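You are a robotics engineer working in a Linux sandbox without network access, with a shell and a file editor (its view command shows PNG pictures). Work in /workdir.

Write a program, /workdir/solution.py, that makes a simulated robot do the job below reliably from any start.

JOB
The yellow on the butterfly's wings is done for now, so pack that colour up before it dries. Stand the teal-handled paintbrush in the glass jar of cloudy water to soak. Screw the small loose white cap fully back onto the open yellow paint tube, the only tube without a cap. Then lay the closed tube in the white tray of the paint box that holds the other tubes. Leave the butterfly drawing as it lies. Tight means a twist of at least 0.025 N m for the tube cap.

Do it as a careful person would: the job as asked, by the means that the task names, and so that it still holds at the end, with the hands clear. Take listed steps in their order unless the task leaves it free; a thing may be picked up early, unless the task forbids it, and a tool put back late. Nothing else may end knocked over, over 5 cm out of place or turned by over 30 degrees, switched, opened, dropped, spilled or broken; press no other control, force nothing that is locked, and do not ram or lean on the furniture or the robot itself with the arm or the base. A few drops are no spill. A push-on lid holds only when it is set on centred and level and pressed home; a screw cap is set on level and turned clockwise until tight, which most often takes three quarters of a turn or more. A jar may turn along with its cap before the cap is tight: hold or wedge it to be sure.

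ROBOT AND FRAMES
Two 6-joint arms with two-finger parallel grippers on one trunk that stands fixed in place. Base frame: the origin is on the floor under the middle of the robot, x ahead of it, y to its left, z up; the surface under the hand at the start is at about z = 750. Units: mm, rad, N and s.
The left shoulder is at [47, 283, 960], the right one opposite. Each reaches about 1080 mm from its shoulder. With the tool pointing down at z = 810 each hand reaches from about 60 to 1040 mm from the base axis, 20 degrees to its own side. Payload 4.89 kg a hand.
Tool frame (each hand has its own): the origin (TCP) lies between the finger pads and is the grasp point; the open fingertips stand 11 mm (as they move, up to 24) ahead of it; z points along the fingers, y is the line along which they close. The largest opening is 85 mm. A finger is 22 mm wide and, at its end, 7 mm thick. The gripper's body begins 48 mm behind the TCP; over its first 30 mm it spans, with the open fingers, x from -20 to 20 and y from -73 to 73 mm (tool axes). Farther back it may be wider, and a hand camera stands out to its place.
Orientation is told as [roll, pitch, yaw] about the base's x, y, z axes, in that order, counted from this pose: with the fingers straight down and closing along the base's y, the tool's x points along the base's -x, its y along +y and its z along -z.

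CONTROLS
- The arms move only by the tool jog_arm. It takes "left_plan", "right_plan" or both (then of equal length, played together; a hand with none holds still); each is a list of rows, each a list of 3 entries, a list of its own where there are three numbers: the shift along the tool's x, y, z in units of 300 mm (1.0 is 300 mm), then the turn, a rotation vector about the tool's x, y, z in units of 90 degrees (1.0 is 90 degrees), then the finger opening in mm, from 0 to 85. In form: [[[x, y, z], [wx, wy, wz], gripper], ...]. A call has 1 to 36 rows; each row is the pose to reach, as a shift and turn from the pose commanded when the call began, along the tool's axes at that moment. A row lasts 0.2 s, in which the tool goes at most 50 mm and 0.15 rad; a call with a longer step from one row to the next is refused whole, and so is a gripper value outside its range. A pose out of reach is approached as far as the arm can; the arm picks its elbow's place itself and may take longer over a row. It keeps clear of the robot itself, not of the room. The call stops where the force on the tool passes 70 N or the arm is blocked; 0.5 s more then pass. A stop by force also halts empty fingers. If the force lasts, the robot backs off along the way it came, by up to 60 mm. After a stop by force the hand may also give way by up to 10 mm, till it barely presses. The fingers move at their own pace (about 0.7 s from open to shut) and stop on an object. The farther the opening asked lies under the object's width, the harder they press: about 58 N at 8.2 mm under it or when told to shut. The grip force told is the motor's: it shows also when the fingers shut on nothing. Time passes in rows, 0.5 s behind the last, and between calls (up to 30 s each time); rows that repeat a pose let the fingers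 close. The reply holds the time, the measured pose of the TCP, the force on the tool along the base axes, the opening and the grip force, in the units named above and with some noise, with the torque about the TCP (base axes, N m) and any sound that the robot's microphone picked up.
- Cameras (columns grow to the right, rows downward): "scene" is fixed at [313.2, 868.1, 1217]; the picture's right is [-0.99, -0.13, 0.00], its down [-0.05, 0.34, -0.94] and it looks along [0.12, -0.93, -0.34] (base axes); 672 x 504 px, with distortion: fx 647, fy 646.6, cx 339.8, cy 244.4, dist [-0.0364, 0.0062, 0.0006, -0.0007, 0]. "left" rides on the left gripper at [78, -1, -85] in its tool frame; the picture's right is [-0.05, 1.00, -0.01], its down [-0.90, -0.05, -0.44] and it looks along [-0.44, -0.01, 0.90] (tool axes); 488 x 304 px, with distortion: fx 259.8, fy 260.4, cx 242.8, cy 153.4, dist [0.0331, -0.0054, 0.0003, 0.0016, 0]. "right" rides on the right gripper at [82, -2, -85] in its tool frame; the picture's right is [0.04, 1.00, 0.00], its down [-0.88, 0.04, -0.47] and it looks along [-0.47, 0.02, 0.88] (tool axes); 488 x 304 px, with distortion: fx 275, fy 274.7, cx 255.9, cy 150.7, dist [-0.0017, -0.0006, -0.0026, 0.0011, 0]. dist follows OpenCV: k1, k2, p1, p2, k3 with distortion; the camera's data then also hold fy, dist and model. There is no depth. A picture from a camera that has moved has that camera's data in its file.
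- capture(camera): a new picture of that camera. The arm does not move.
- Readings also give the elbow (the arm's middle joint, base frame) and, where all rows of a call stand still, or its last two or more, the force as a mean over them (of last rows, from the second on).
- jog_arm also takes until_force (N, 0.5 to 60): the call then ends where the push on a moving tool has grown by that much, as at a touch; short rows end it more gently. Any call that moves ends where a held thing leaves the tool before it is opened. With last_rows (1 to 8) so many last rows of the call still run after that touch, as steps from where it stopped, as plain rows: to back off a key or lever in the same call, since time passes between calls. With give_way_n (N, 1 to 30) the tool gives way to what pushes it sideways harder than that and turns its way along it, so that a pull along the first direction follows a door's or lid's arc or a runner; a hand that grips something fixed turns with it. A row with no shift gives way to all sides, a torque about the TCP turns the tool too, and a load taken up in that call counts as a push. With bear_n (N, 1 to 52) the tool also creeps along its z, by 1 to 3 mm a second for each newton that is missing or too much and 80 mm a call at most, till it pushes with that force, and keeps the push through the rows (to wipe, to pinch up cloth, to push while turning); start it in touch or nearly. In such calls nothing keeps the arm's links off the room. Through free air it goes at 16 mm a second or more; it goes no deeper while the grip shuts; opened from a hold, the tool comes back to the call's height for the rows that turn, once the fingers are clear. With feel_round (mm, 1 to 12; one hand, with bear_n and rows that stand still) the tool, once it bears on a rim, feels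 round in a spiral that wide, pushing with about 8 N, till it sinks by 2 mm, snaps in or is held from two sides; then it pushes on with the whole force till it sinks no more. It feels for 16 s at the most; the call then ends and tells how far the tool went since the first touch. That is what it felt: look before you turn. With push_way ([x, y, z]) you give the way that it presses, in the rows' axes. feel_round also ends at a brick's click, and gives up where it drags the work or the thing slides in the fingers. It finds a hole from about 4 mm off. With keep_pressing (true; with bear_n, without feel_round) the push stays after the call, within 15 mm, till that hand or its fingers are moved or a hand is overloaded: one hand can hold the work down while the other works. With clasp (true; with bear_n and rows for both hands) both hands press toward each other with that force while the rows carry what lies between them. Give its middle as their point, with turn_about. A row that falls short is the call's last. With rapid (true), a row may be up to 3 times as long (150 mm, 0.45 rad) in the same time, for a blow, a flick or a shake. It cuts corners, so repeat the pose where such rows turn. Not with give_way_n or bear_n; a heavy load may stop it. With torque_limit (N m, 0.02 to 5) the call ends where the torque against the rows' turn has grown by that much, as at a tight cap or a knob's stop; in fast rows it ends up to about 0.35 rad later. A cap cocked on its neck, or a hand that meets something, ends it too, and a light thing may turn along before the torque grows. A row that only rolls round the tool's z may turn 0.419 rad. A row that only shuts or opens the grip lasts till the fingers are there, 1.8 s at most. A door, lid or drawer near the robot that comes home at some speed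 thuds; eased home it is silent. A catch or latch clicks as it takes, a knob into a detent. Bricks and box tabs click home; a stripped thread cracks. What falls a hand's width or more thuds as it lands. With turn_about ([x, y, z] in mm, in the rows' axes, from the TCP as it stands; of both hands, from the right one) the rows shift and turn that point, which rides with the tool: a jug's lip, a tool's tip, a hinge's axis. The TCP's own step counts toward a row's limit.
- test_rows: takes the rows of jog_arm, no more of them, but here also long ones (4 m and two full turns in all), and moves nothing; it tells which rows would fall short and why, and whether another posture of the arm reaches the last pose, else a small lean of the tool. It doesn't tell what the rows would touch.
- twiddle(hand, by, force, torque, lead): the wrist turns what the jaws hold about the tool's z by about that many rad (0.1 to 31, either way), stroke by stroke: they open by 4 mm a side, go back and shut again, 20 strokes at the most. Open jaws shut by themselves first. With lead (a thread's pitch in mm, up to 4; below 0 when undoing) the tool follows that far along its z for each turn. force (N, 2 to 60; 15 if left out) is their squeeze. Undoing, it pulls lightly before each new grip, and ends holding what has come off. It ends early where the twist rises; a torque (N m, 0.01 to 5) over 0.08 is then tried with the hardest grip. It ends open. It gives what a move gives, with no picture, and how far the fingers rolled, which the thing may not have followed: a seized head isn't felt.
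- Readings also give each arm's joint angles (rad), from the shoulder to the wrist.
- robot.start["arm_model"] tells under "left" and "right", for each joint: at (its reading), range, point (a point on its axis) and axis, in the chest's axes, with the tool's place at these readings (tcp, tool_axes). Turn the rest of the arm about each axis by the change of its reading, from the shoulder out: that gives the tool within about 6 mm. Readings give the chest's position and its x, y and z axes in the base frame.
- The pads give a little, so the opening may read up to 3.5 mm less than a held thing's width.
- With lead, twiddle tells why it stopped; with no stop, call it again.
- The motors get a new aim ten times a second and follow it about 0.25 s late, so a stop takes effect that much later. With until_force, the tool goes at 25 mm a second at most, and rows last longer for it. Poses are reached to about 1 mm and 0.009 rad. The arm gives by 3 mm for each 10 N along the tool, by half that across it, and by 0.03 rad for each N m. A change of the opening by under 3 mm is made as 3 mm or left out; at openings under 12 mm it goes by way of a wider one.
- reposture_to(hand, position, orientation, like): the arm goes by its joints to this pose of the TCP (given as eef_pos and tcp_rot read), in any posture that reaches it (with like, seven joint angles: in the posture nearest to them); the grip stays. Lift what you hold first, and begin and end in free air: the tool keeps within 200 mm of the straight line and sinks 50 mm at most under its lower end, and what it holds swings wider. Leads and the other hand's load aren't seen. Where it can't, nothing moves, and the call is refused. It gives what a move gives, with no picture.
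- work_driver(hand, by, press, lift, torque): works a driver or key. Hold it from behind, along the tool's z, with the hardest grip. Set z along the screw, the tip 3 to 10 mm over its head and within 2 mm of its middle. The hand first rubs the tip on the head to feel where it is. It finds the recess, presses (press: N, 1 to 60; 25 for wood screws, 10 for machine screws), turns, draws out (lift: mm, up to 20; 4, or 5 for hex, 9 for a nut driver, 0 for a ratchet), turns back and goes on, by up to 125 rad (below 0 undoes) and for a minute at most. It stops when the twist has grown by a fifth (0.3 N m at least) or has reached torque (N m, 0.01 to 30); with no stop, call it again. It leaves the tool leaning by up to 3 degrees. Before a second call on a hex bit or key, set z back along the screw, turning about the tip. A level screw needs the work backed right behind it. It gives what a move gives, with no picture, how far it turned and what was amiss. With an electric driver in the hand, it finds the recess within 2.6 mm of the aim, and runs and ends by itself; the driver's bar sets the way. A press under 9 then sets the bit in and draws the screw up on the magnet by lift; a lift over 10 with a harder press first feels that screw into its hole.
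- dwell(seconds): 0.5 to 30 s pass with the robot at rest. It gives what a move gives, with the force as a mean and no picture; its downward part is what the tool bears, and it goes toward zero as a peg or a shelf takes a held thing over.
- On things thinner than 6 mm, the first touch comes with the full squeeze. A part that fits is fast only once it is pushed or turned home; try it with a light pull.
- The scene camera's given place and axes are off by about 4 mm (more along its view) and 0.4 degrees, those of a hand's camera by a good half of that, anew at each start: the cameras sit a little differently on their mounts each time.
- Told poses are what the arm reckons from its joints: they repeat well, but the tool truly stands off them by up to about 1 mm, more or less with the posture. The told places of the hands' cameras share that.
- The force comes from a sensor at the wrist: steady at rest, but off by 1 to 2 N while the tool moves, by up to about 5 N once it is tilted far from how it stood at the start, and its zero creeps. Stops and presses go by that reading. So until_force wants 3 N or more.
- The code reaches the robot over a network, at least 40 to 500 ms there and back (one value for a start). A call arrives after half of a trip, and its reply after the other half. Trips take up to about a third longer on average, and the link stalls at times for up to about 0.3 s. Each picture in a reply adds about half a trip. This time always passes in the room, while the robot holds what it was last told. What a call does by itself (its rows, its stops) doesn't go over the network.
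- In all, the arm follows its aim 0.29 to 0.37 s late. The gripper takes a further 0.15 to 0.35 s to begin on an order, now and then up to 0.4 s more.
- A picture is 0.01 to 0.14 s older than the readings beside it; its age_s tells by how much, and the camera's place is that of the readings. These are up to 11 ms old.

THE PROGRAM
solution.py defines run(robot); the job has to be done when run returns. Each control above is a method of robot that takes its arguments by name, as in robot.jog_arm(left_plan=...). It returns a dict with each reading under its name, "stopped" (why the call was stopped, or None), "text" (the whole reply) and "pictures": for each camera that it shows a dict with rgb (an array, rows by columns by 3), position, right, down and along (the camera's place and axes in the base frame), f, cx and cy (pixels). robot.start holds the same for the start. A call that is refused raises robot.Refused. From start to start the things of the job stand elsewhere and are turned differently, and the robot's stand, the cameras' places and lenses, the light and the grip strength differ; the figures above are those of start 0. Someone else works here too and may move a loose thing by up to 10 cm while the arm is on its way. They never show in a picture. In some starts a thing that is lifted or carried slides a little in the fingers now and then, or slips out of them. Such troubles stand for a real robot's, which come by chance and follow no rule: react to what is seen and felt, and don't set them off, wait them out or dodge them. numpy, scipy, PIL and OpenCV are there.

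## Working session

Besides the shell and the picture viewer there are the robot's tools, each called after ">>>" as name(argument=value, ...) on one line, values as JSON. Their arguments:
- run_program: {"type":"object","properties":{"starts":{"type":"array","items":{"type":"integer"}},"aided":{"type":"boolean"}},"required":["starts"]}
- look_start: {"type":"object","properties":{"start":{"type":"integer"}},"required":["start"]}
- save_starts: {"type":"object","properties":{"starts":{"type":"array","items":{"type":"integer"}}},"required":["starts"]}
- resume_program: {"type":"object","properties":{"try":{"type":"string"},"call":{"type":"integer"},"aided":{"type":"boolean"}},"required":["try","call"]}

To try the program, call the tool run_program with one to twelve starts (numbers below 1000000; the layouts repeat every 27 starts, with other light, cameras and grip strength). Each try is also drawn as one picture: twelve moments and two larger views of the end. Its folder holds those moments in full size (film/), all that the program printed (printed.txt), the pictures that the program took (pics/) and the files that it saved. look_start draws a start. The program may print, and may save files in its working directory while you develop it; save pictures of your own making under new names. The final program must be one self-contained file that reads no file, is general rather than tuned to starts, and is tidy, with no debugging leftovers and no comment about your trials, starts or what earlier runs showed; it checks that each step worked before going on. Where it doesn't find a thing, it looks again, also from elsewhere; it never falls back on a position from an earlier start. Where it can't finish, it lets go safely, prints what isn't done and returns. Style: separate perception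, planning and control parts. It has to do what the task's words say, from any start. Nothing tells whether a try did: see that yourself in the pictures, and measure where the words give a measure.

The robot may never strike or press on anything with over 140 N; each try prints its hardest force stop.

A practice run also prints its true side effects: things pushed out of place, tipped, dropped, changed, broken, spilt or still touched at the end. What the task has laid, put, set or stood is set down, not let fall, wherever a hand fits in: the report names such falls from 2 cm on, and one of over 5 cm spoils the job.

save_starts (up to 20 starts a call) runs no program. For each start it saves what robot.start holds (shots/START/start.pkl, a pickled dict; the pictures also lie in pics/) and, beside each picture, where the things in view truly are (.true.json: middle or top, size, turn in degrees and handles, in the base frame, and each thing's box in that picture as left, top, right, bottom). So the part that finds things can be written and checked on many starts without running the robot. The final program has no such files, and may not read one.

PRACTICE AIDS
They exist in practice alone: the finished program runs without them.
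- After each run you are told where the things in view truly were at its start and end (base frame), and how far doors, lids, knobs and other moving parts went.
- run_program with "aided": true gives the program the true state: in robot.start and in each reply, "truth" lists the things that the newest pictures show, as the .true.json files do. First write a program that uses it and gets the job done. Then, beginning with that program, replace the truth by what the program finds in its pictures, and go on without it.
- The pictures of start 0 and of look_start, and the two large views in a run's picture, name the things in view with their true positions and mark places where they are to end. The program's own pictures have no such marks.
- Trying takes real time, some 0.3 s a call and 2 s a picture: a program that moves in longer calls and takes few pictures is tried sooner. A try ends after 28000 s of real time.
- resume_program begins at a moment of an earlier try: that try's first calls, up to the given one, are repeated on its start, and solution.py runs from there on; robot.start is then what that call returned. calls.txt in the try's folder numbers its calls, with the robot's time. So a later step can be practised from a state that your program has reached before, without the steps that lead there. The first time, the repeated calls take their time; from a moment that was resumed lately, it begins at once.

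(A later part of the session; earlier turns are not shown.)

View /tmp/m0.png

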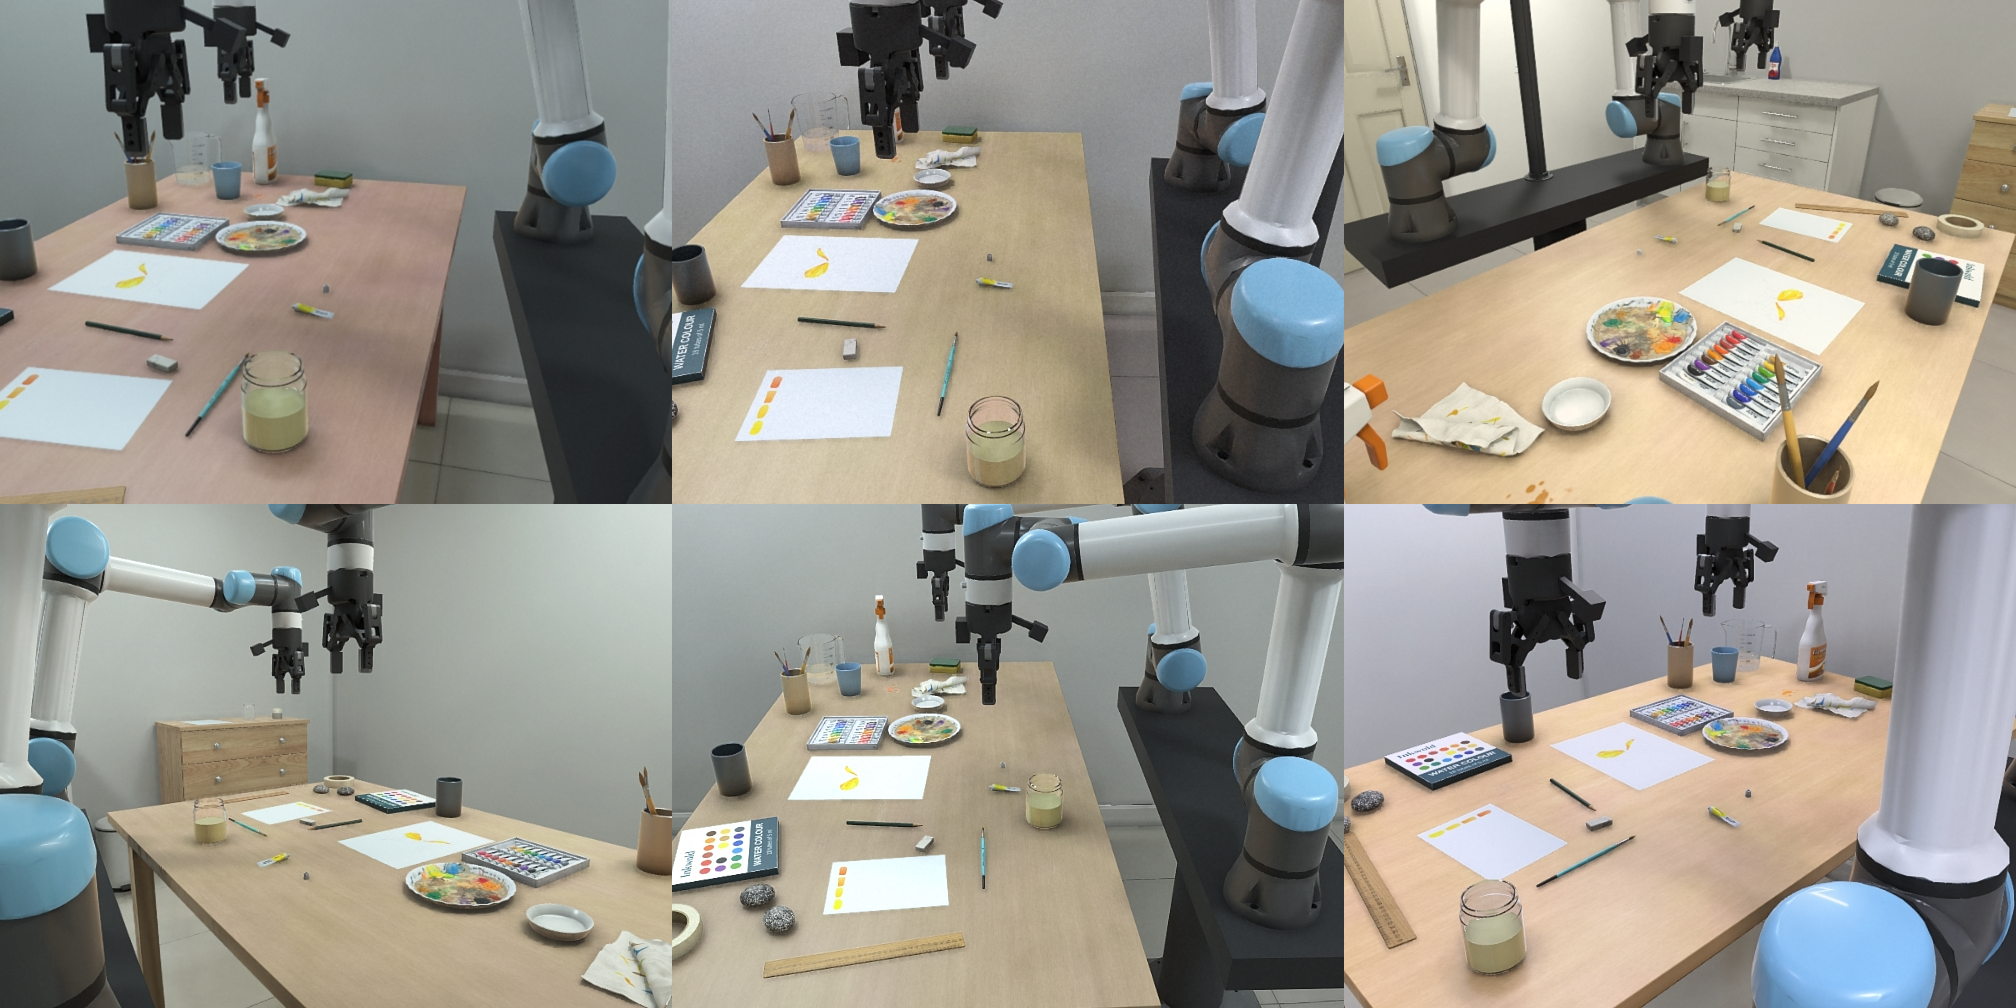

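View /tmp/m1.png

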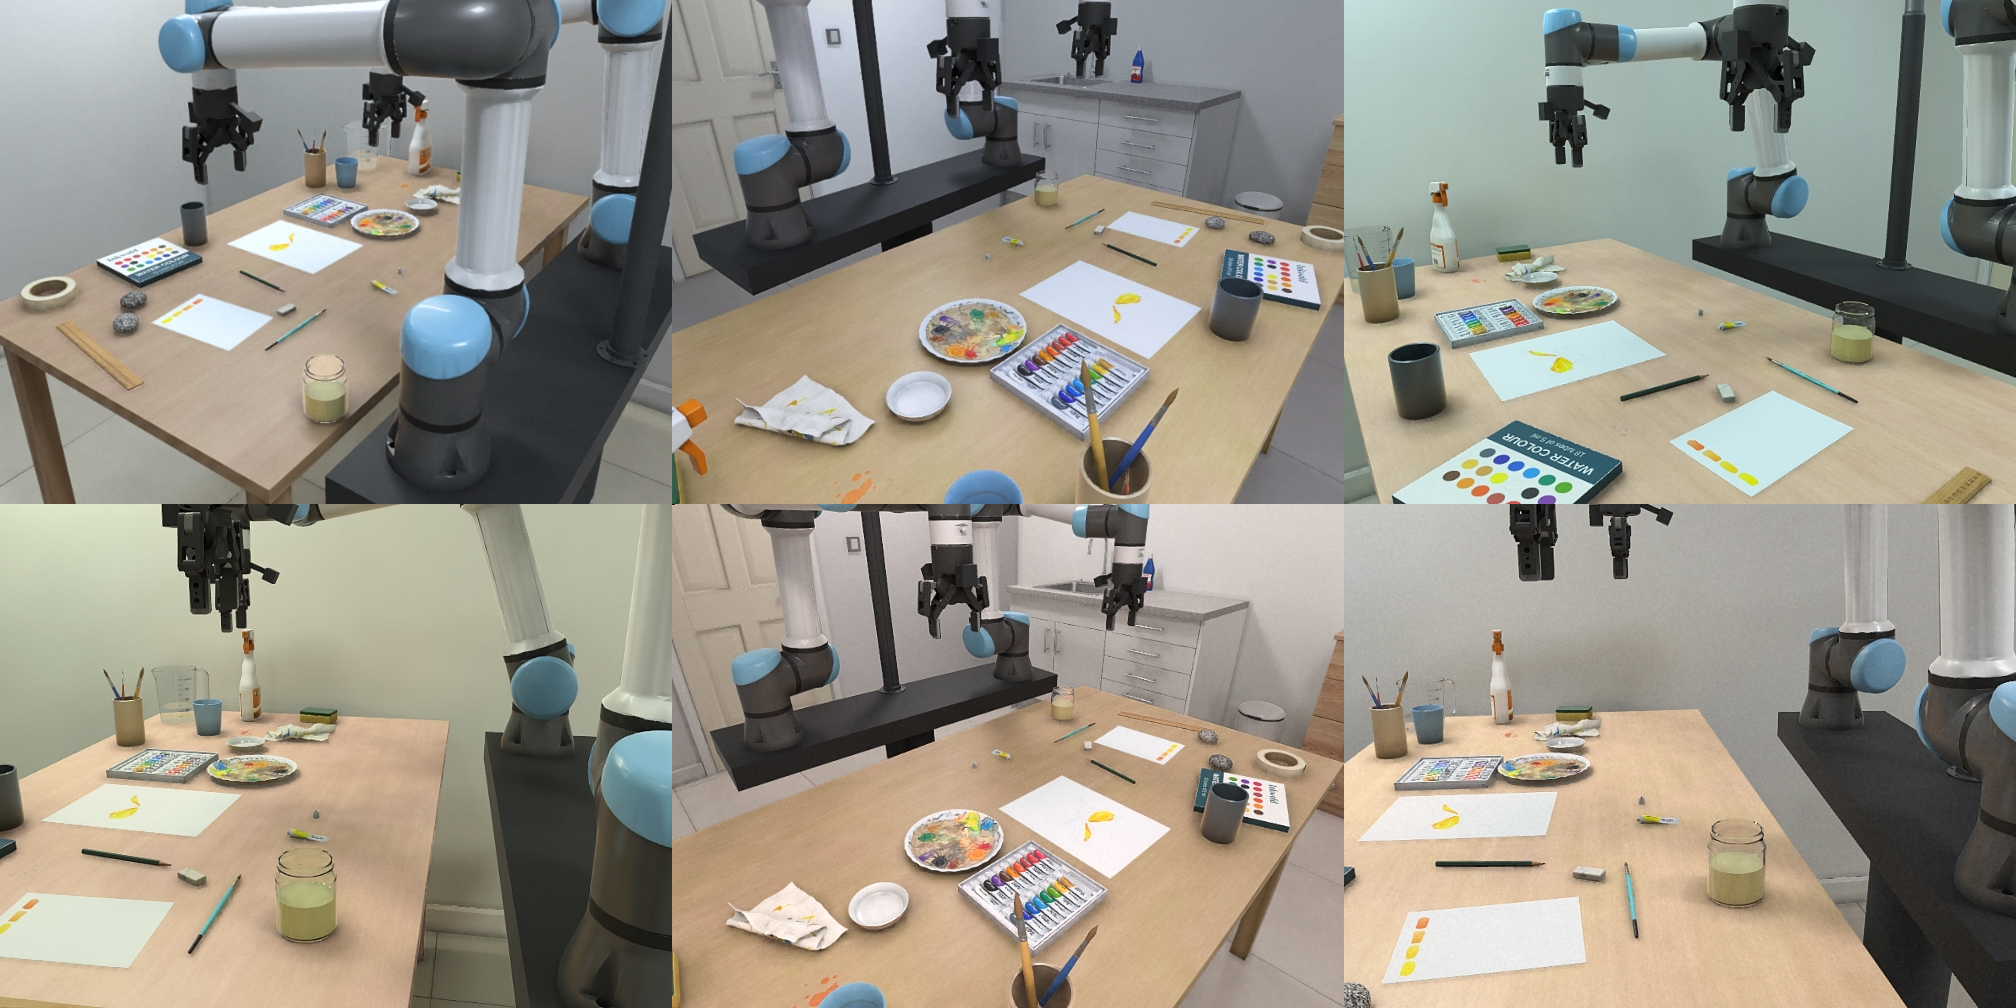

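```bash
cd /workdir; python3 -c "
from PIL import Image
for c in ['left','right']:
    W=Image.new('RGB',(488*4,304*4))
    for s in range(16):
        W.paste(Image.open(f'/workdir/shots/{s}/pics/000_{c}.png'),(488*(s%4),304*(s//4)))
    W.save(f'/tmp/m{c}.png')
import pickle
for s in range(17):
    d=pickle.load(open(f'shots/{s}/start.pkl','rb'))
    print(s,d['left_eef_pos'],d['left_tcp_rot'],d['right_eef_pos'],d['right_tcp_rot'],d['chest position'],[ (p['rgb'].shape[:2],p['f']) for p in d['pictures'].values()], d['pictures']['scene']['position'])
"
```

```text
0 [589.3, 237.2, 1091.5] [0.0, 0.0, 0.0] [662.6, -294.8, 1070.7] [0.0, 0.0, 0.002] [0.2, -0.0, 959.9] [((504, 672), 647.0), ((304, 488), 275.0), ((304, 488), 259.8)] [ 313.2  868.1 1217. ]
1 [512.0, 316.2, 1134.3] [0.0, 0.0, 0.0] [554.1, -84.7, 1122.6] [0.0, 0.0, 0.002] [0.1, -0.2, 960.0] [((504, 672), 631.1), ((304, 488), 272.3), ((304, 488), 275.7)] [ 253.  1009.7 1377.9]
2 [506.3, 239.8, 1149.4] [0.0, 0.0, -0.002] [605.9, -164.8, 1103.0] [0.0, 0.0, 0.0] [-0.0, -0.1, 960.1] [((504, 672), 471.3), ((304, 488), 280.1), ((304, 488), 241.0)] [1163.6 -791.6 1248.9]
3 [649.2, 343.5, 1096.7] [0.0, 0.0, 0.0] [547.8, -118.9, 1142.9] [0.0, 0.0, 0.0] [0.0, -0.0, 959.8] [((504, 672), 505.3), ((304, 488), 243.5), ((304, 488), 245.0)] [  92.8 -842.9 1120.9]
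4 [519.3, 210.9, 1081.5] [0.0, 0.0, 0.0] [651.8, -316.8, 1081.2] [0.0, -0.002, 0.0] [0.0, 0.0, 960.1] [((504, 672), 647.0), ((304, 488), 263.0), ((304, 488), 292.3)] [ 485.1 1249.4 1476.3]
5 [550.9, 249.3, 1064.0] [0.0, 0.0, 0.0] [605.4, -212.1, 1078.6] [0.0, 0.0, 0.0] [0.1, -0.1, 960.0] [((504, 672), 660.0), ((304, 488), 232.1), ((304, 488), 233.7)] [ -66.9  759.4 1314. ]
6 [564.3, 329.7, 1107.0] [0.0, 0.0, -0.002] [537.6, -156.1, 1065.5] [0.0, 0.002, 0.0] [-0.1, -0.0, 959.9] [((504, 672), 666.6), ((304, 488), 240.3), ((304, 488), 241.8)] [-279.9 1110.5 1468.1]
7 [529.3, 184.4, 1149.4] [0.0, -0.002, -0.002] [513.0, -226.2, 1114.1] [0.0, 0.003, -0.002] [0.0, -0.1, 959.9] [((504, 672), 463.7), ((304, 488), 260.0), ((304, 488), 246.4)] [1103.8 -876.2 1257.2]
8 [584.5, 215.3, 1162.0] [0.002, 0.0, -0.005] [660.7, -293.0, 1083.3] [0.0, 0.0, 0.0] [0.1, 0.1, 960.2] [((504, 672), 546.5), ((304, 488), 271.1), ((304, 488), 283.4)] [1109.9  805.6 1172. ]
9 [516.3, 216.2, 1126.9] [0.0, 0.0, 0.0] [696.0, -357.7, 1052.0] [-0.002, -0.002, 0.0] [0.0, -0.0, 960.0] [((504, 672), 644.0), ((304, 488), 238.1), ((304, 488), 288.1)] [ 248.6  930.5 1162.5]
10 [555.7, 370.1, 1069.3] [0.0, 0.0, 0.0] [541.7, -142.9, 1124.3] [0.0, 0.0, 0.0] [0.0, 0.1, 960.0] [((504, 672), 444.9), ((304, 488), 295.9), ((304, 488), 255.6)] [1276.7 -631.6 1309.6]
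11 [603.6, 319.1, 1151.0] [0.0, 0.0, 0.0] [537.3, -159.7, 1148.2] [0.0, 0.0, 0.0] [0.1, -0.1, 960.0] [((504, 672), 640.3), ((304, 488), 285.5), ((304, 488), 287.8)] [ 480.5 1050.6 1147.6]
12 [495.4, 261.8, 1142.7] [0.0, 0.0, 0.0] [627.9, -212.9, 1078.3] [0.0, 0.0, 0.0] [-0.1, -0.1, 959.9] [((504, 672), 583.4), ((304, 488), 279.1), ((304, 488), 259.1)] [ 749.5  925.3 1325.4]
13 [542.6, 137.4, 1085.4] [0.0, 0.001, -0.002] [495.0, -262.6, 1073.5] [0.0, -0.002, 0.0] [0.0, 0.1, 960.2] [((504, 672), 453.6), ((304, 488), 223.8), ((304, 488), 233.4)] [1362.  -685.  1341.5]
14 [533.1, 301.0, 1108.5] [0.0, 0.0, 0.0] [518.6, -212.3, 1153.9] [0.0, 0.0, -0.002] [0.1, -0.2, 960.0] [((504, 672), 457.0), ((304, 488), 248.3), ((304, 488), 267.2)] [1261.9 -648.2 1344.7]
15 [562.7, 286.2, 1154.8] [0.0, 0.0, 0.0] [630.4, -243.2, 1074.4] [-0.002, 0.002, 0.002] [0.1, 0.1, 960.0] [((504, 672), 647.0), ((304, 488), 247.0), ((304, 488), 272.9)] [ 129.8  852.9 1350.1]
16 [641.7, 273.5, 1102.0] [0.0, 0.0, -0.001] [585.9, -297.1, 1083.8] [0.002, 0.0, -0.002] [0.0, 0.0, 960.1] [((504, 672), 538.0), ((304, 488), 298.5), ((304, 488), 226.0)] [1394.8 -629.1 1129.5]
```

View /tmp/mright.png

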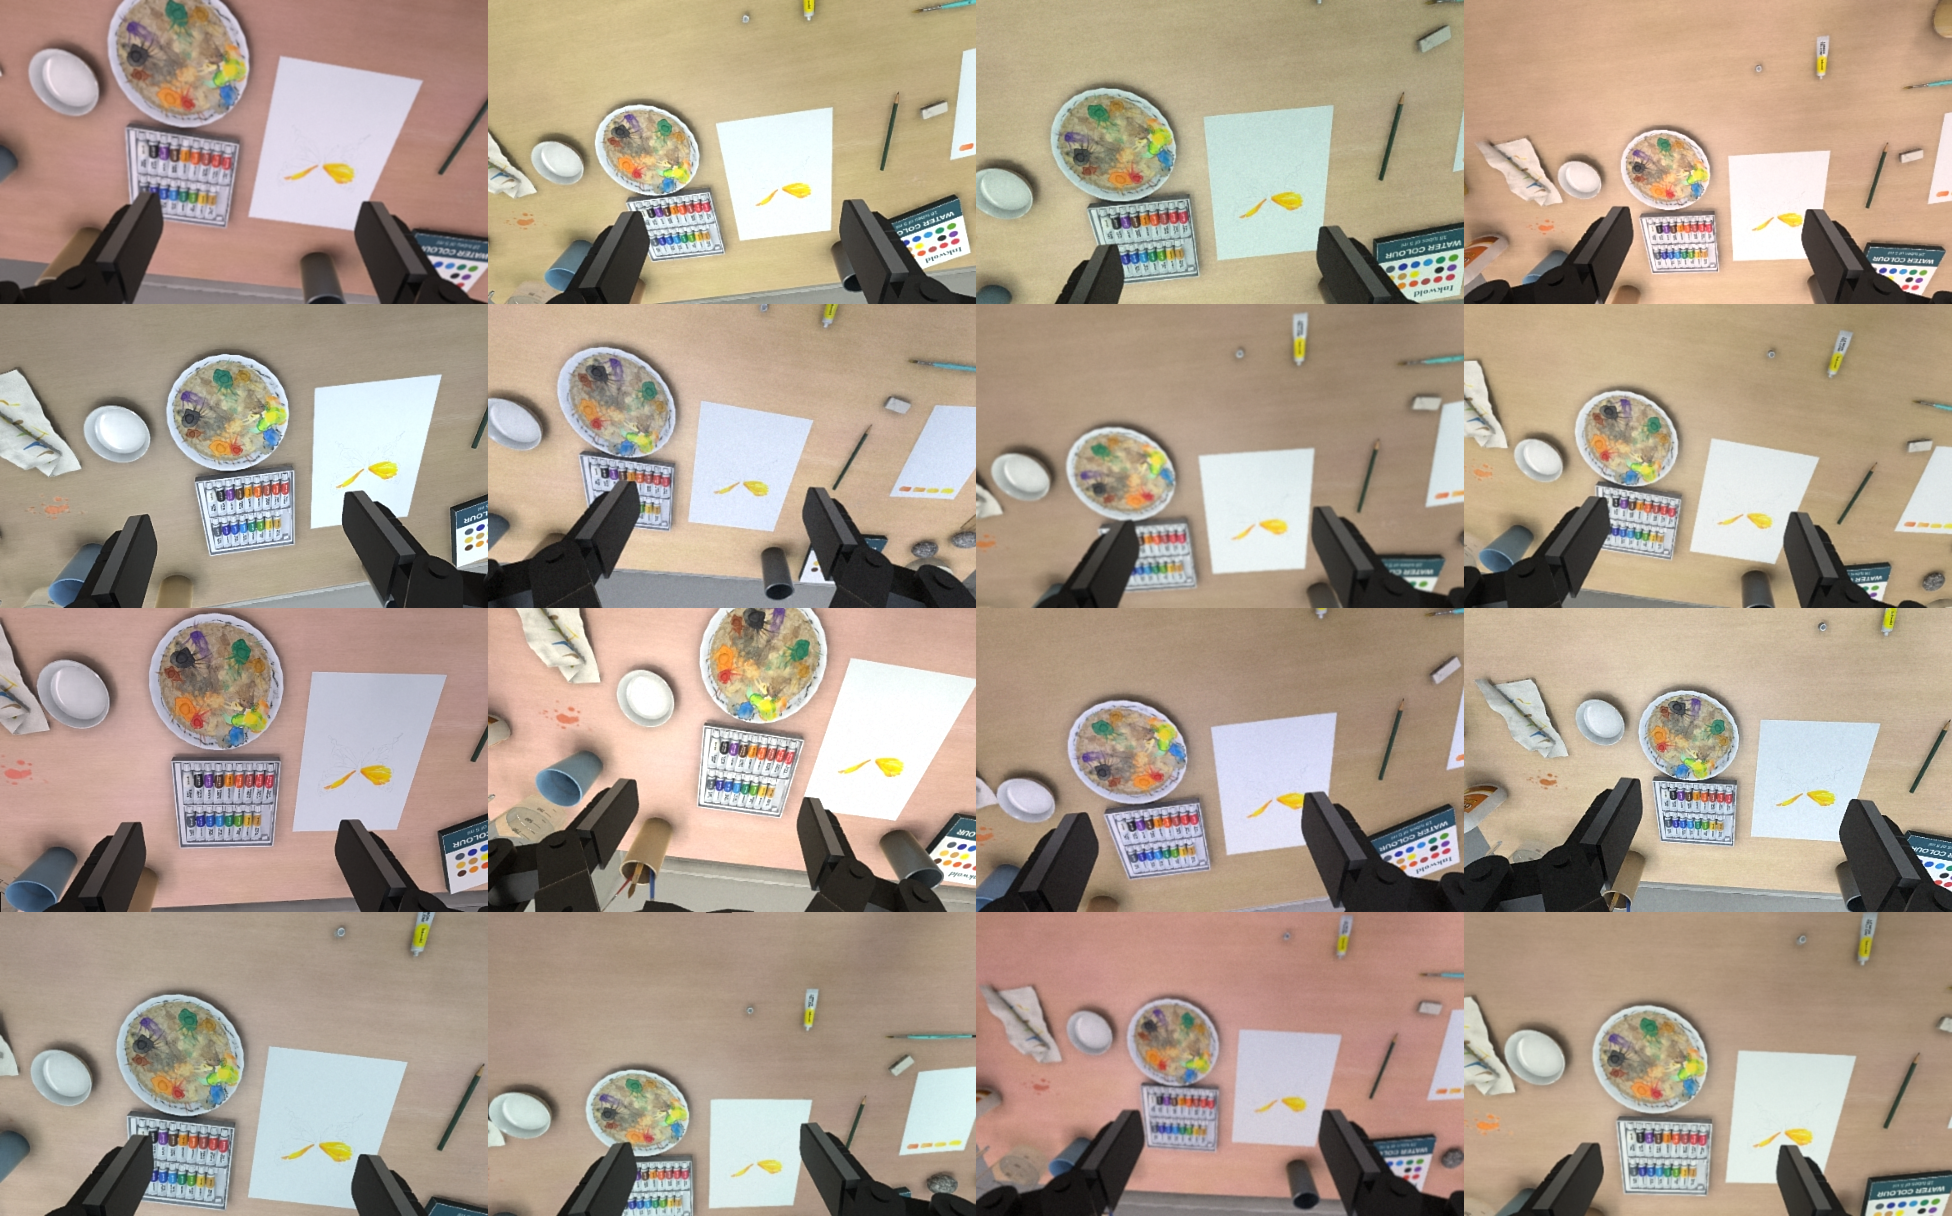

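```bash
mkdir -p /workdir/dev; cd /workdir; cat > dev/base.py <<'EOF'
import pickle
import numpy as np, cv2
from scipy.spatial.transform import Rotation as Rot
DOWN = np.diag([-1.0, 1.0, -1.0])
def rot(axis, a):
    axis = np.asarray(axis, float)
    return Rot.from_rotvec(axis / np.linalg.norm(axis) * a).as_matrix()
X, Y, Z = np.eye(3)
class Arm:
    def __init__(s, bot, name):
        s.bot, s.name = bot, name
        s.grip = 85.0
        s.sync()
    def rd(s, k): return s.bot.last[f"{s.name}_{k}"]
    @property
    def pos(s): return np.array(s.rd("eef_pos"))
    @property
    def R(s): return Rot.from_euler("xyz", s.rd("tcp_rot")).as_matrix() @ DOWN
    def sync(s): s.cp, s.cR = s.pos, s.R
    def rows(s, poses):
        return [[(s.cR.T @ (p - s.cp) / 300).tolist(), (Rot.from_matrix(s.cR.T @ R).as_rotvec() / (np.pi / 2)).tolist(), float(g)] for p, R, g in poses]
    def play(s, poses, **kw):
        for i in range(0, len(poses), 36):
            ch = poses[i:i + 36]
            r = s.bot.call("jog_arm", **{f"{s.name}_plan": s.rows(ch)}, **kw)
            s.grip = ch[-1][2]
            if r["stopped"] or "bear_n" in kw:
                s.sync(); return r
            s.cp, s.cR = ch[-1][0], ch[-1][1]
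        return r
    def move(s, p=None, R=None, grip=None, step=45, astep=0.14, hold=0, **kw):
        p = s.cp if p is None else np.asarray(p, float)
        R = s.cR if R is None else R
        g = s.grip if grip is None else grip
        rv = Rot.from_matrix(R @ s.cR.T).as_rotvec()
        n = int(max(1, np.ceil(np.linalg.norm(p - s.cp) / step), np.ceil(np.linalg.norm(rv) / astep)))
        poses = [(s.cp + (p - s.cp) * k / n, Rot.from_rotvec(rv * k / n).as_matrix() @ s.cR, g) for k in range(1, n + 1)]
        return s.play(poses + [poses[-1]] * hold, **kw)
    def show(s, tag=""):
        print(tag, s.name, "pos", s.pos, "cmd", s.cp.round(1), "rot", s.rd("tcp_rot"), "F", s.rd("force"), "T", s.rd("wrist_torque"), "w", s.rd("gripper_width"), "gf", s.rd("grasp_force"), "stop", s.bot.last["stopped"])
class Bot:
    def __init__(s, robot):
        s.robot, s.last = robot, robot.start
        s.L, s.Rr = Arm(s, "left"), Arm(s, "right")
        s.n = 0
    def call(s, f, **kw):
        r = getattr(s.robot, f)(**kw)
        if "left_eef_pos" in r: s.last = r
        return r
    def cap(s, cam):
        r = s.call("capture", camera=cam)
        s.truth = r.get("truth")
        return r["pictures"][cam]
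def find(truth, name, pred=lambda t: True):
    if isinstance(truth, dict): truth = truth["things"]
    for t in truth:
        if t["name"] == name and pred(t): return t
EOF
cat dev/base.py > solution.py; cat >> solution.py <<'EOF'
def run(robot):
    b = Bot(robot); L, R = b.L, b.Rr
    tr = robot.start["truth"]
    print(type(tr), len(tr))
    tube = np.array(find(tr, "lemon yellow paint tube")["centre"])
    tray = np.array(find(tr, "moulded tube tray")["centre"])
    brush = np.array(find(tr, "teal paintbrush")["centre"])
    jar = np.array(find(tr, "water jar")["centre"])
    cap = np.array(find(tr, "tube cap", lambda t: t["tilt"] < 45)["centre"])
    r = R.move(tube + [0, 0, 120])
    print(r.keys()); print(r["text"])
    r = b.call("capture", camera="right"); print(r.keys()); print(r["text"])
    R.move(tube + [20, 0, 40]); b.cap("right")
    R.move(tube + [0, 20, 40], rot(Z, np.pi/2) @ DOWN); b.cap("right")
    R.move(tube + [0, 20, 50], rot(X, 0.6) @ rot(Z, np.pi/2) @ DOWN); b.cap("right")
    R.move(cap + [20, 0, 30], DOWN); b.cap("right")
    R.move(cap + [10, 0, 40], rot(Y, -0.6) @ DOWN); b.cap("right")
    R.move(cap + [10, 0, 200], DOWN)
    R.move(tray + [0, 0, 150], DOWN); b.cap("right"); R.show()
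    R.move(tray + [30, 60, 60], rot(Y, -0.2) @ DOWN); b.cap("right"); R.show()
    R.move(tray + [20, 60, 50], rot(Y, -0.2) @rot(Z, -np.pi/2) @ DOWN); b.cap("right"); R.show()
    print(b.truth)
    L.move(brush + [0, 0, 200]); b.cap("left")
    L.move(brush + [0, 0, 100]); b.cap("left")
    L.move(jar + [0, 0, 250]); b.cap("left")
    L.move(jar + [40, 0, 130]); b.cap("left")
    b.cap("scene")
EOF
```

```text
(no output)
```

>>> run_program(starts=[1], aided=true)

```text
start 1: the program ran to its end; ended at 31 s after 28 calls; force stops 0; side effects: none; picture: runs/002_start1/film.png
truly, at the start (base frame, mm): teal paintbrush middle [487.0, 275.0, 745.0], turned 6.0 degrees; water jar middle [378.0, 449.0, 788.0], turned 40.0 degrees; lemon yellow paint tube middle [464.0, 20.0, 746.0], turned -86.0 degrees; moulded tube tray middle [896.0, -243.0, 749.0], turned -85.0 degrees; butterfly drawing middle [798.0, -20.0, 742.0], its own corners [[641.0, 73.0, 743.0], [658.0, -136.0, 743.0], [954.0, -112.0, 743.0], [937.0, 97.0, 743.0]], 100% lying open; tube cap middle [492.0, -73.0, 748.0], turned -48.0 degrees; eraser middle [656.0, 251.0, 747.0], turned -71.0 degrees; colour test sheet middle [648.0, 368.0, 742.0], its own corners [[531.0, 420.0, 743.0], [560.0, 275.0, 743.0], [766.0, 316.0, 743.0], [737.0, 461.0, 743.0]], 100% lying open; paint-stained palette middle [706.0, -268.0, 750.0], turned -119.0 degrees
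truly, at the end (base frame, mm): teal paintbrush middle [487.0, 275.0, 745.0], turned 6.0 degrees; water jar middle [378.0, 449.0, 788.0], turned 40.0 degrees; lemon yellow paint tube middle [464.0, 20.0, 746.0], turned -86.0 degrees; moulded tube tray middle [896.0, -243.0, 749.0], turned -85.0 degrees; butterfly drawing middle [798.0, -20.0, 742.0], its own corners [[641.0, 73.0, 743.0], [658.0, -136.0, 743.0], [954.0, -112.0, 743.0], [937.0, 97.0, 743.0]], 100% lying open; yellow ochre paint tube middle [934.0, -185.0, 751.0], turned 95.0 degrees; tube cap middle [898.0, -188.0, 751.0], turned 95.0 degrees; gamboge paint tube middle [935.0, -202.0, 751.0], turned 95.0 degrees; tube cap middle [899.0, -205.0, 751.0], turned 95.0 degrees; sap green paint tube middle [937.0, -219.0, 751.0], turned 95.0 degrees; tube cap middle [901.0, -222.0, 751.0], turned 95.0 degrees; viridian paint tube middle [938.0, -237.0, 751.0], turned 95.0 degrees; tube cap middle [902.0, -239.0, 751.0], turned 95.0 degrees; paint box middle [896.0, -243.0, 750.0], turned -85.0 degrees; crimson lake paint tube middle [851.0, -175.0, 751.0], turned 95.0 degrees; scarlet lake paint tube middle [851.0, -192.0, 751.0], turned 95.0 degrees
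': 'teal paintbrush', 'centre': [487.0, 275.0, 745.0], 'size': [7.0, 7.0, 200.0], 'yaw': 6.0, 'tilt': 90, 'foot_top_z': [741.0, 749.0]}, {'name': 'water jar', 'centre': [378.0, 449.0, 788.0], 'size': [74.0, 74.0, 92.0], 'yaw': 40.0, 'tilt': 0, 'foot_top_z': [742.0, 834.0]}, {'name': 'lemon yellow paint tube', 'centre': [464.0, 20.0, 746.0], 'size': [20.0, 14.0, 70.0], 'yaw': -86.0, 'tilt': 85, 'foot_top_z': [735.0, 758.0]}, {'name': 'moulded tube tray', 'centre': [896.0, -243.0, 749.0], 'size': [169.0, 172.0, 12.0], 'yaw': -85.0, 'tilt': 0, 'foot_top_z': [743.0, 755.0]}, {'name': 'butterfly drawing', 'centre': [798.0, -20.0, 742.0], 'corners': [[954.0, -112.0, 743.0], [937.0, 97.0, 743.0], [641.0, 73.0, 743.0], [658.0, -136.0, 743.0]], 'top_z': 743.0, 'own_corners': [[641.0, 73.0, 743.0], [658.0, -136.0, 743.0], [954.0, -112.0, 743.0], [937.0, 97.0, 743.0]], 'lies_open': 1.0}, {'name': 'yellow ochre paint tube', 'centre': [934.0, -185.0, 751.0], 'size': [20.0, 14.0, 70.0], 'yaw': 95.0, 'tilt': 90, 'foot_top_z': [741.0, 761.0]}, {'name': 'tube cap', 'centre': [898.0, -188.0, 751.0], 'size': [11.0, 11.0, 12.0], 'yaw': 95.0, 'tilt': 90, 'foot_top_z': [744.0, 758.0]}, {'name': 'gamboge paint tube', 'centre': [935.0, -202.0, 751.0], 'size': [20.0, 14.0, 70.0], 'yaw': 95.0, 'tilt': 90, 'foot_top_z': [741.0, 761.0]}, {'name': 'tube cap', 'centre': [899.0, -205.0, 751.0], 'size': [11.0, 11.0, 12.0], 'yaw': 95.0, 'tilt': 90, 'foot_top_z': [744.0, 758.0]}, {'name': 'sap green paint tube', 'centre': [937.0, -219.0, 751.0], 'size': [20.0, 14.0, 70.0], 'yaw': 95.0, 'tilt': 90, 'foot_top_z': [741.0, 761.0]}, {'name': 'tube cap', 'centre': [901.0, -222.0, 751.0], 'size': [11.0, 11.0, 12.0], 'yaw': 95.0, 'tilt': 90, 'foot_top_z': [744.0, 758.0]}, {'name': 'viridian paint tube', 'centre':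 [938.0, -237.0, 751.0], 'size': [20.0, 14.0, 70.0], 'yaw': 95.0, 'tilt': 90, 'foot_top_z': [741.0, 761.0]}, {'name': 'tube cap', 'centre': [902.0, -239.0, 751.0], 'size': [11.0, 11.0, 12.0], 'yaw': 95.0, 'tilt': 90, 'foot_top_z': [744.0, 758.0]}, {'name': 'paint box', 'centre': [896.0, -243.0, 750.0], 'size': [176.0, 180.0, 17.0], 'yaw': -85.0, 'tilt': 0, 'foot_top_z': [742.0, 759.0]}, {'name': 'crimson lake paint tube', 'centre': [851.0, -175.0, 751.0], 'size': [20.0, 14.0, 70.0], 'yaw': 95.0, 'tilt': 90, 'foot_top_z': [741.0, 761.0]}, {'name': 'scarlet lake paint tube', 'centre': [851.0, -192.0, 751.0], 'size': [20.0, 14.0, 70.0], 'yaw': 95.0, 'tilt': 90, 'foot_top_z': [741.0, 761.0]}]
```

```bash
cd /workdir; ls runs/002_start1 runs/002_start1/pics; cut -c1-700 runs/002_start1/printed.txt | head -60; cat runs/002_start1/calls.txt | cut -c1-150 | head -8
cat > dev/mont.py <<'EOF'
import sys
from PIL import Image, ImageDraw
# usage: mont.py out cols scale files...
out, cols, sc, files = sys.argv[1], int(sys.argv[2]), float(sys.argv[3]), sys.argv[4:]
ims = [Image.open(f).convert('RGB') for f in files]
ims = [i.resize((int(i.width*sc), int(i.height*sc)), Image.BICUBIC) for i in ims]
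w, h = max(i.width for i in ims), max(i.height for i in ims)
W = Image.new('RGB', (w*cols, h*((len(ims)+cols-1)//cols)))
for k, (i, f) in enumerate(zip(ims, files)):
    ImageDraw.Draw(i).text((3, 3), '/'.join(f.split('/')[-3:]).replace('pics/',''), fill=(255, 0, 255))
    W.paste(i, (w*(k % cols), h*(k//cols)))
W.save(out)
EOF
```

```text
runs/002_start1:
calls.txt
film
film.png
pics
printed.txt
solution.py

runs/002_start1/pics:
000_left.json
000_left.png
000_right.json
000_right.png
000_scene.json
000_scene.png
002_right.json
002_right.png
004_right.json
004_right.png
007_right.json
007_right.png
009_right.json
009_right.png
012_right.json
012_right.png
014_right.json
014_right.png
018_right.json
018_right.png
020_right.json
020_right.png
022_right.json
022_right.png
025_left.json
025_left.png
027_left.json
027_left.png
030_left.json
030_left.png
032_left.json
032_left.png
033_scene.json
033_scene.png
<class 'list'> 9
dict_keys(['stopped', 'text', 'clock', 'left_eef_pos', 'left_tcp_rot', 'left_force', 'left_wrist_torque', 'left_gripper_width', 'left_grasp_force', 'left_joint angles', 'left_elbow', 'right_eef_pos', 'right_tcp_rot', 'right_force', 'right_wrist_torque', 'right_gripper_width', 'right_grasp_force', 'right_joint angles', 'right_elbow', "right joints allow a turn about the tool's z of", 'chest position', 'chest axes', 'truth', 'pictures'])
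clock: 2.1
left_eef_pos: [511.8, 316.0, 1134.4]
left_tcp_rot: [0.0, 0.0, 0.0]
left_force: [0.1, 0.3, 0.1]
left_wrist_torque: [-0.04, 0.05, -0.01]
left_gripper_width: 85.2
left_grasp_force: 0.1
left_joint angles: [-0.066, -0.113, 0.0, 1.698, 1.585, 1.571, -0.066]
left_elbow: [13.0, 410.0, 1381.8]
right_eef_pos: [463.3, 20.0, 866.0]
right_tcp_rot: [-0.001, 0.0, 0.0]
right_force: [-0.6, 0.3, 0.1]
right_wrist_torque: [-0.06, -0.08, 0.04]
right_gripper_width: 85.2
right_grasp_force: 0.0
right_joint angles: [0.602, 0.417, 0.0, 1.813, 2.231, 1.571, 0.602]
right_elbow: [197.9, -315.9, 1348.1]
right joints allow a turn about the tool's z of: [2.443, -3.665]
chest position: [0.0, -0.2, 960.0]
chest axes: [[1.0, 0.0, 0.0001], [0.0, 1.0, 0.0001], [-0.0001, -0.0001, 1.0]]
dict_keys(['stopped', 'text', 'taken', 'truth', 'pictures'])
taken
 right pos [ 895.  -242.8  899. ] cmd [ 896. -243.  899.] rot [0.0, 0.002, -0.002] F [-0.6, 0.7, 0.3] T [-0.08, -0.1, 0.01] w 85.2 gf 0.1 stop None
 right pos [ 925.6 -183.   808.4] cmd [ 926. -183.  809.] rot [0.003, -0.197, -0.003] F [-0.8, 0.2, 0.1] T [-0.02, -0.17, -0.02] w 85.2 gf 0.1 stop None
 right pos [ 916.  -183.2  799.2] cmd [ 916. -183.  799.] rot [0.201, 0.0, -1.576] F [-1.0, 0.1, 0.4] T [0.0, -0.17, -0.01] w 85.2 gf 0.0 stop None
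[{'name': 'teal paintbrush', 'centre': [487.0, 275.0, 745.0], 'size': [7.0, 7.0, 200.0], 'yaw': 6.0, 'tilt': 90, 'foot_top_z': [741.0, 749.0]}, {'name': 'water jar', 'centre': [378.0, 449.0, 788.0], 'size': [74.0, 74.0, 92.0], 'yaw': 40.0, 'tilt': 0, 'foot_top_z': [742.0, 834.0]}, {'name': 'lemon yellow paint tube', 'centre': [464.0, 20.0, 746.0], 'size': [20.0, 14.0, 70.0], 'yaw': -86.0, 'tilt': 85, 'foot_top_z': [735.0, 758.0]}, {'name': 'moulded tube tray', 'centre': [896.0, -243.0, 749.0], 'size': [169.0, 172.0, 12.0], 'yaw': -85.0, 'tilt': 0, 'foot_top_z': [743.0, 755.0]}, {'name': 'butterfly drawing', 'centre': [798.0, -20.0, 742.0], 'corners': [[954.0, -112.0, 743.0], [937.0, 97.0, 74
1 2.1 s jog_arm
2 2.2 s capture
3 3.3 s jog_arm
4 3.4 s capture
5 6.6 s jog_arm
6 6.7 s capture
7 8.6 s jog_arm
8 8.7 s capture
```

```bash
cd /workdir; P=runs/002_start1/pics; python3 dev/mont.py /tmp/a.png 2 2 $P/004_right.png $P/007_right.png $P/009_right.png $P/012_right.png $P/014_right.png $P/018_right.png; python3 dev/mont.py /tmp/b.png 2 2 $P/020_right.png $P/022_right.png $P/025_left.png $P/027_left.png $P/030_left.png $P/032_left.png
```

```text
(no output)
```

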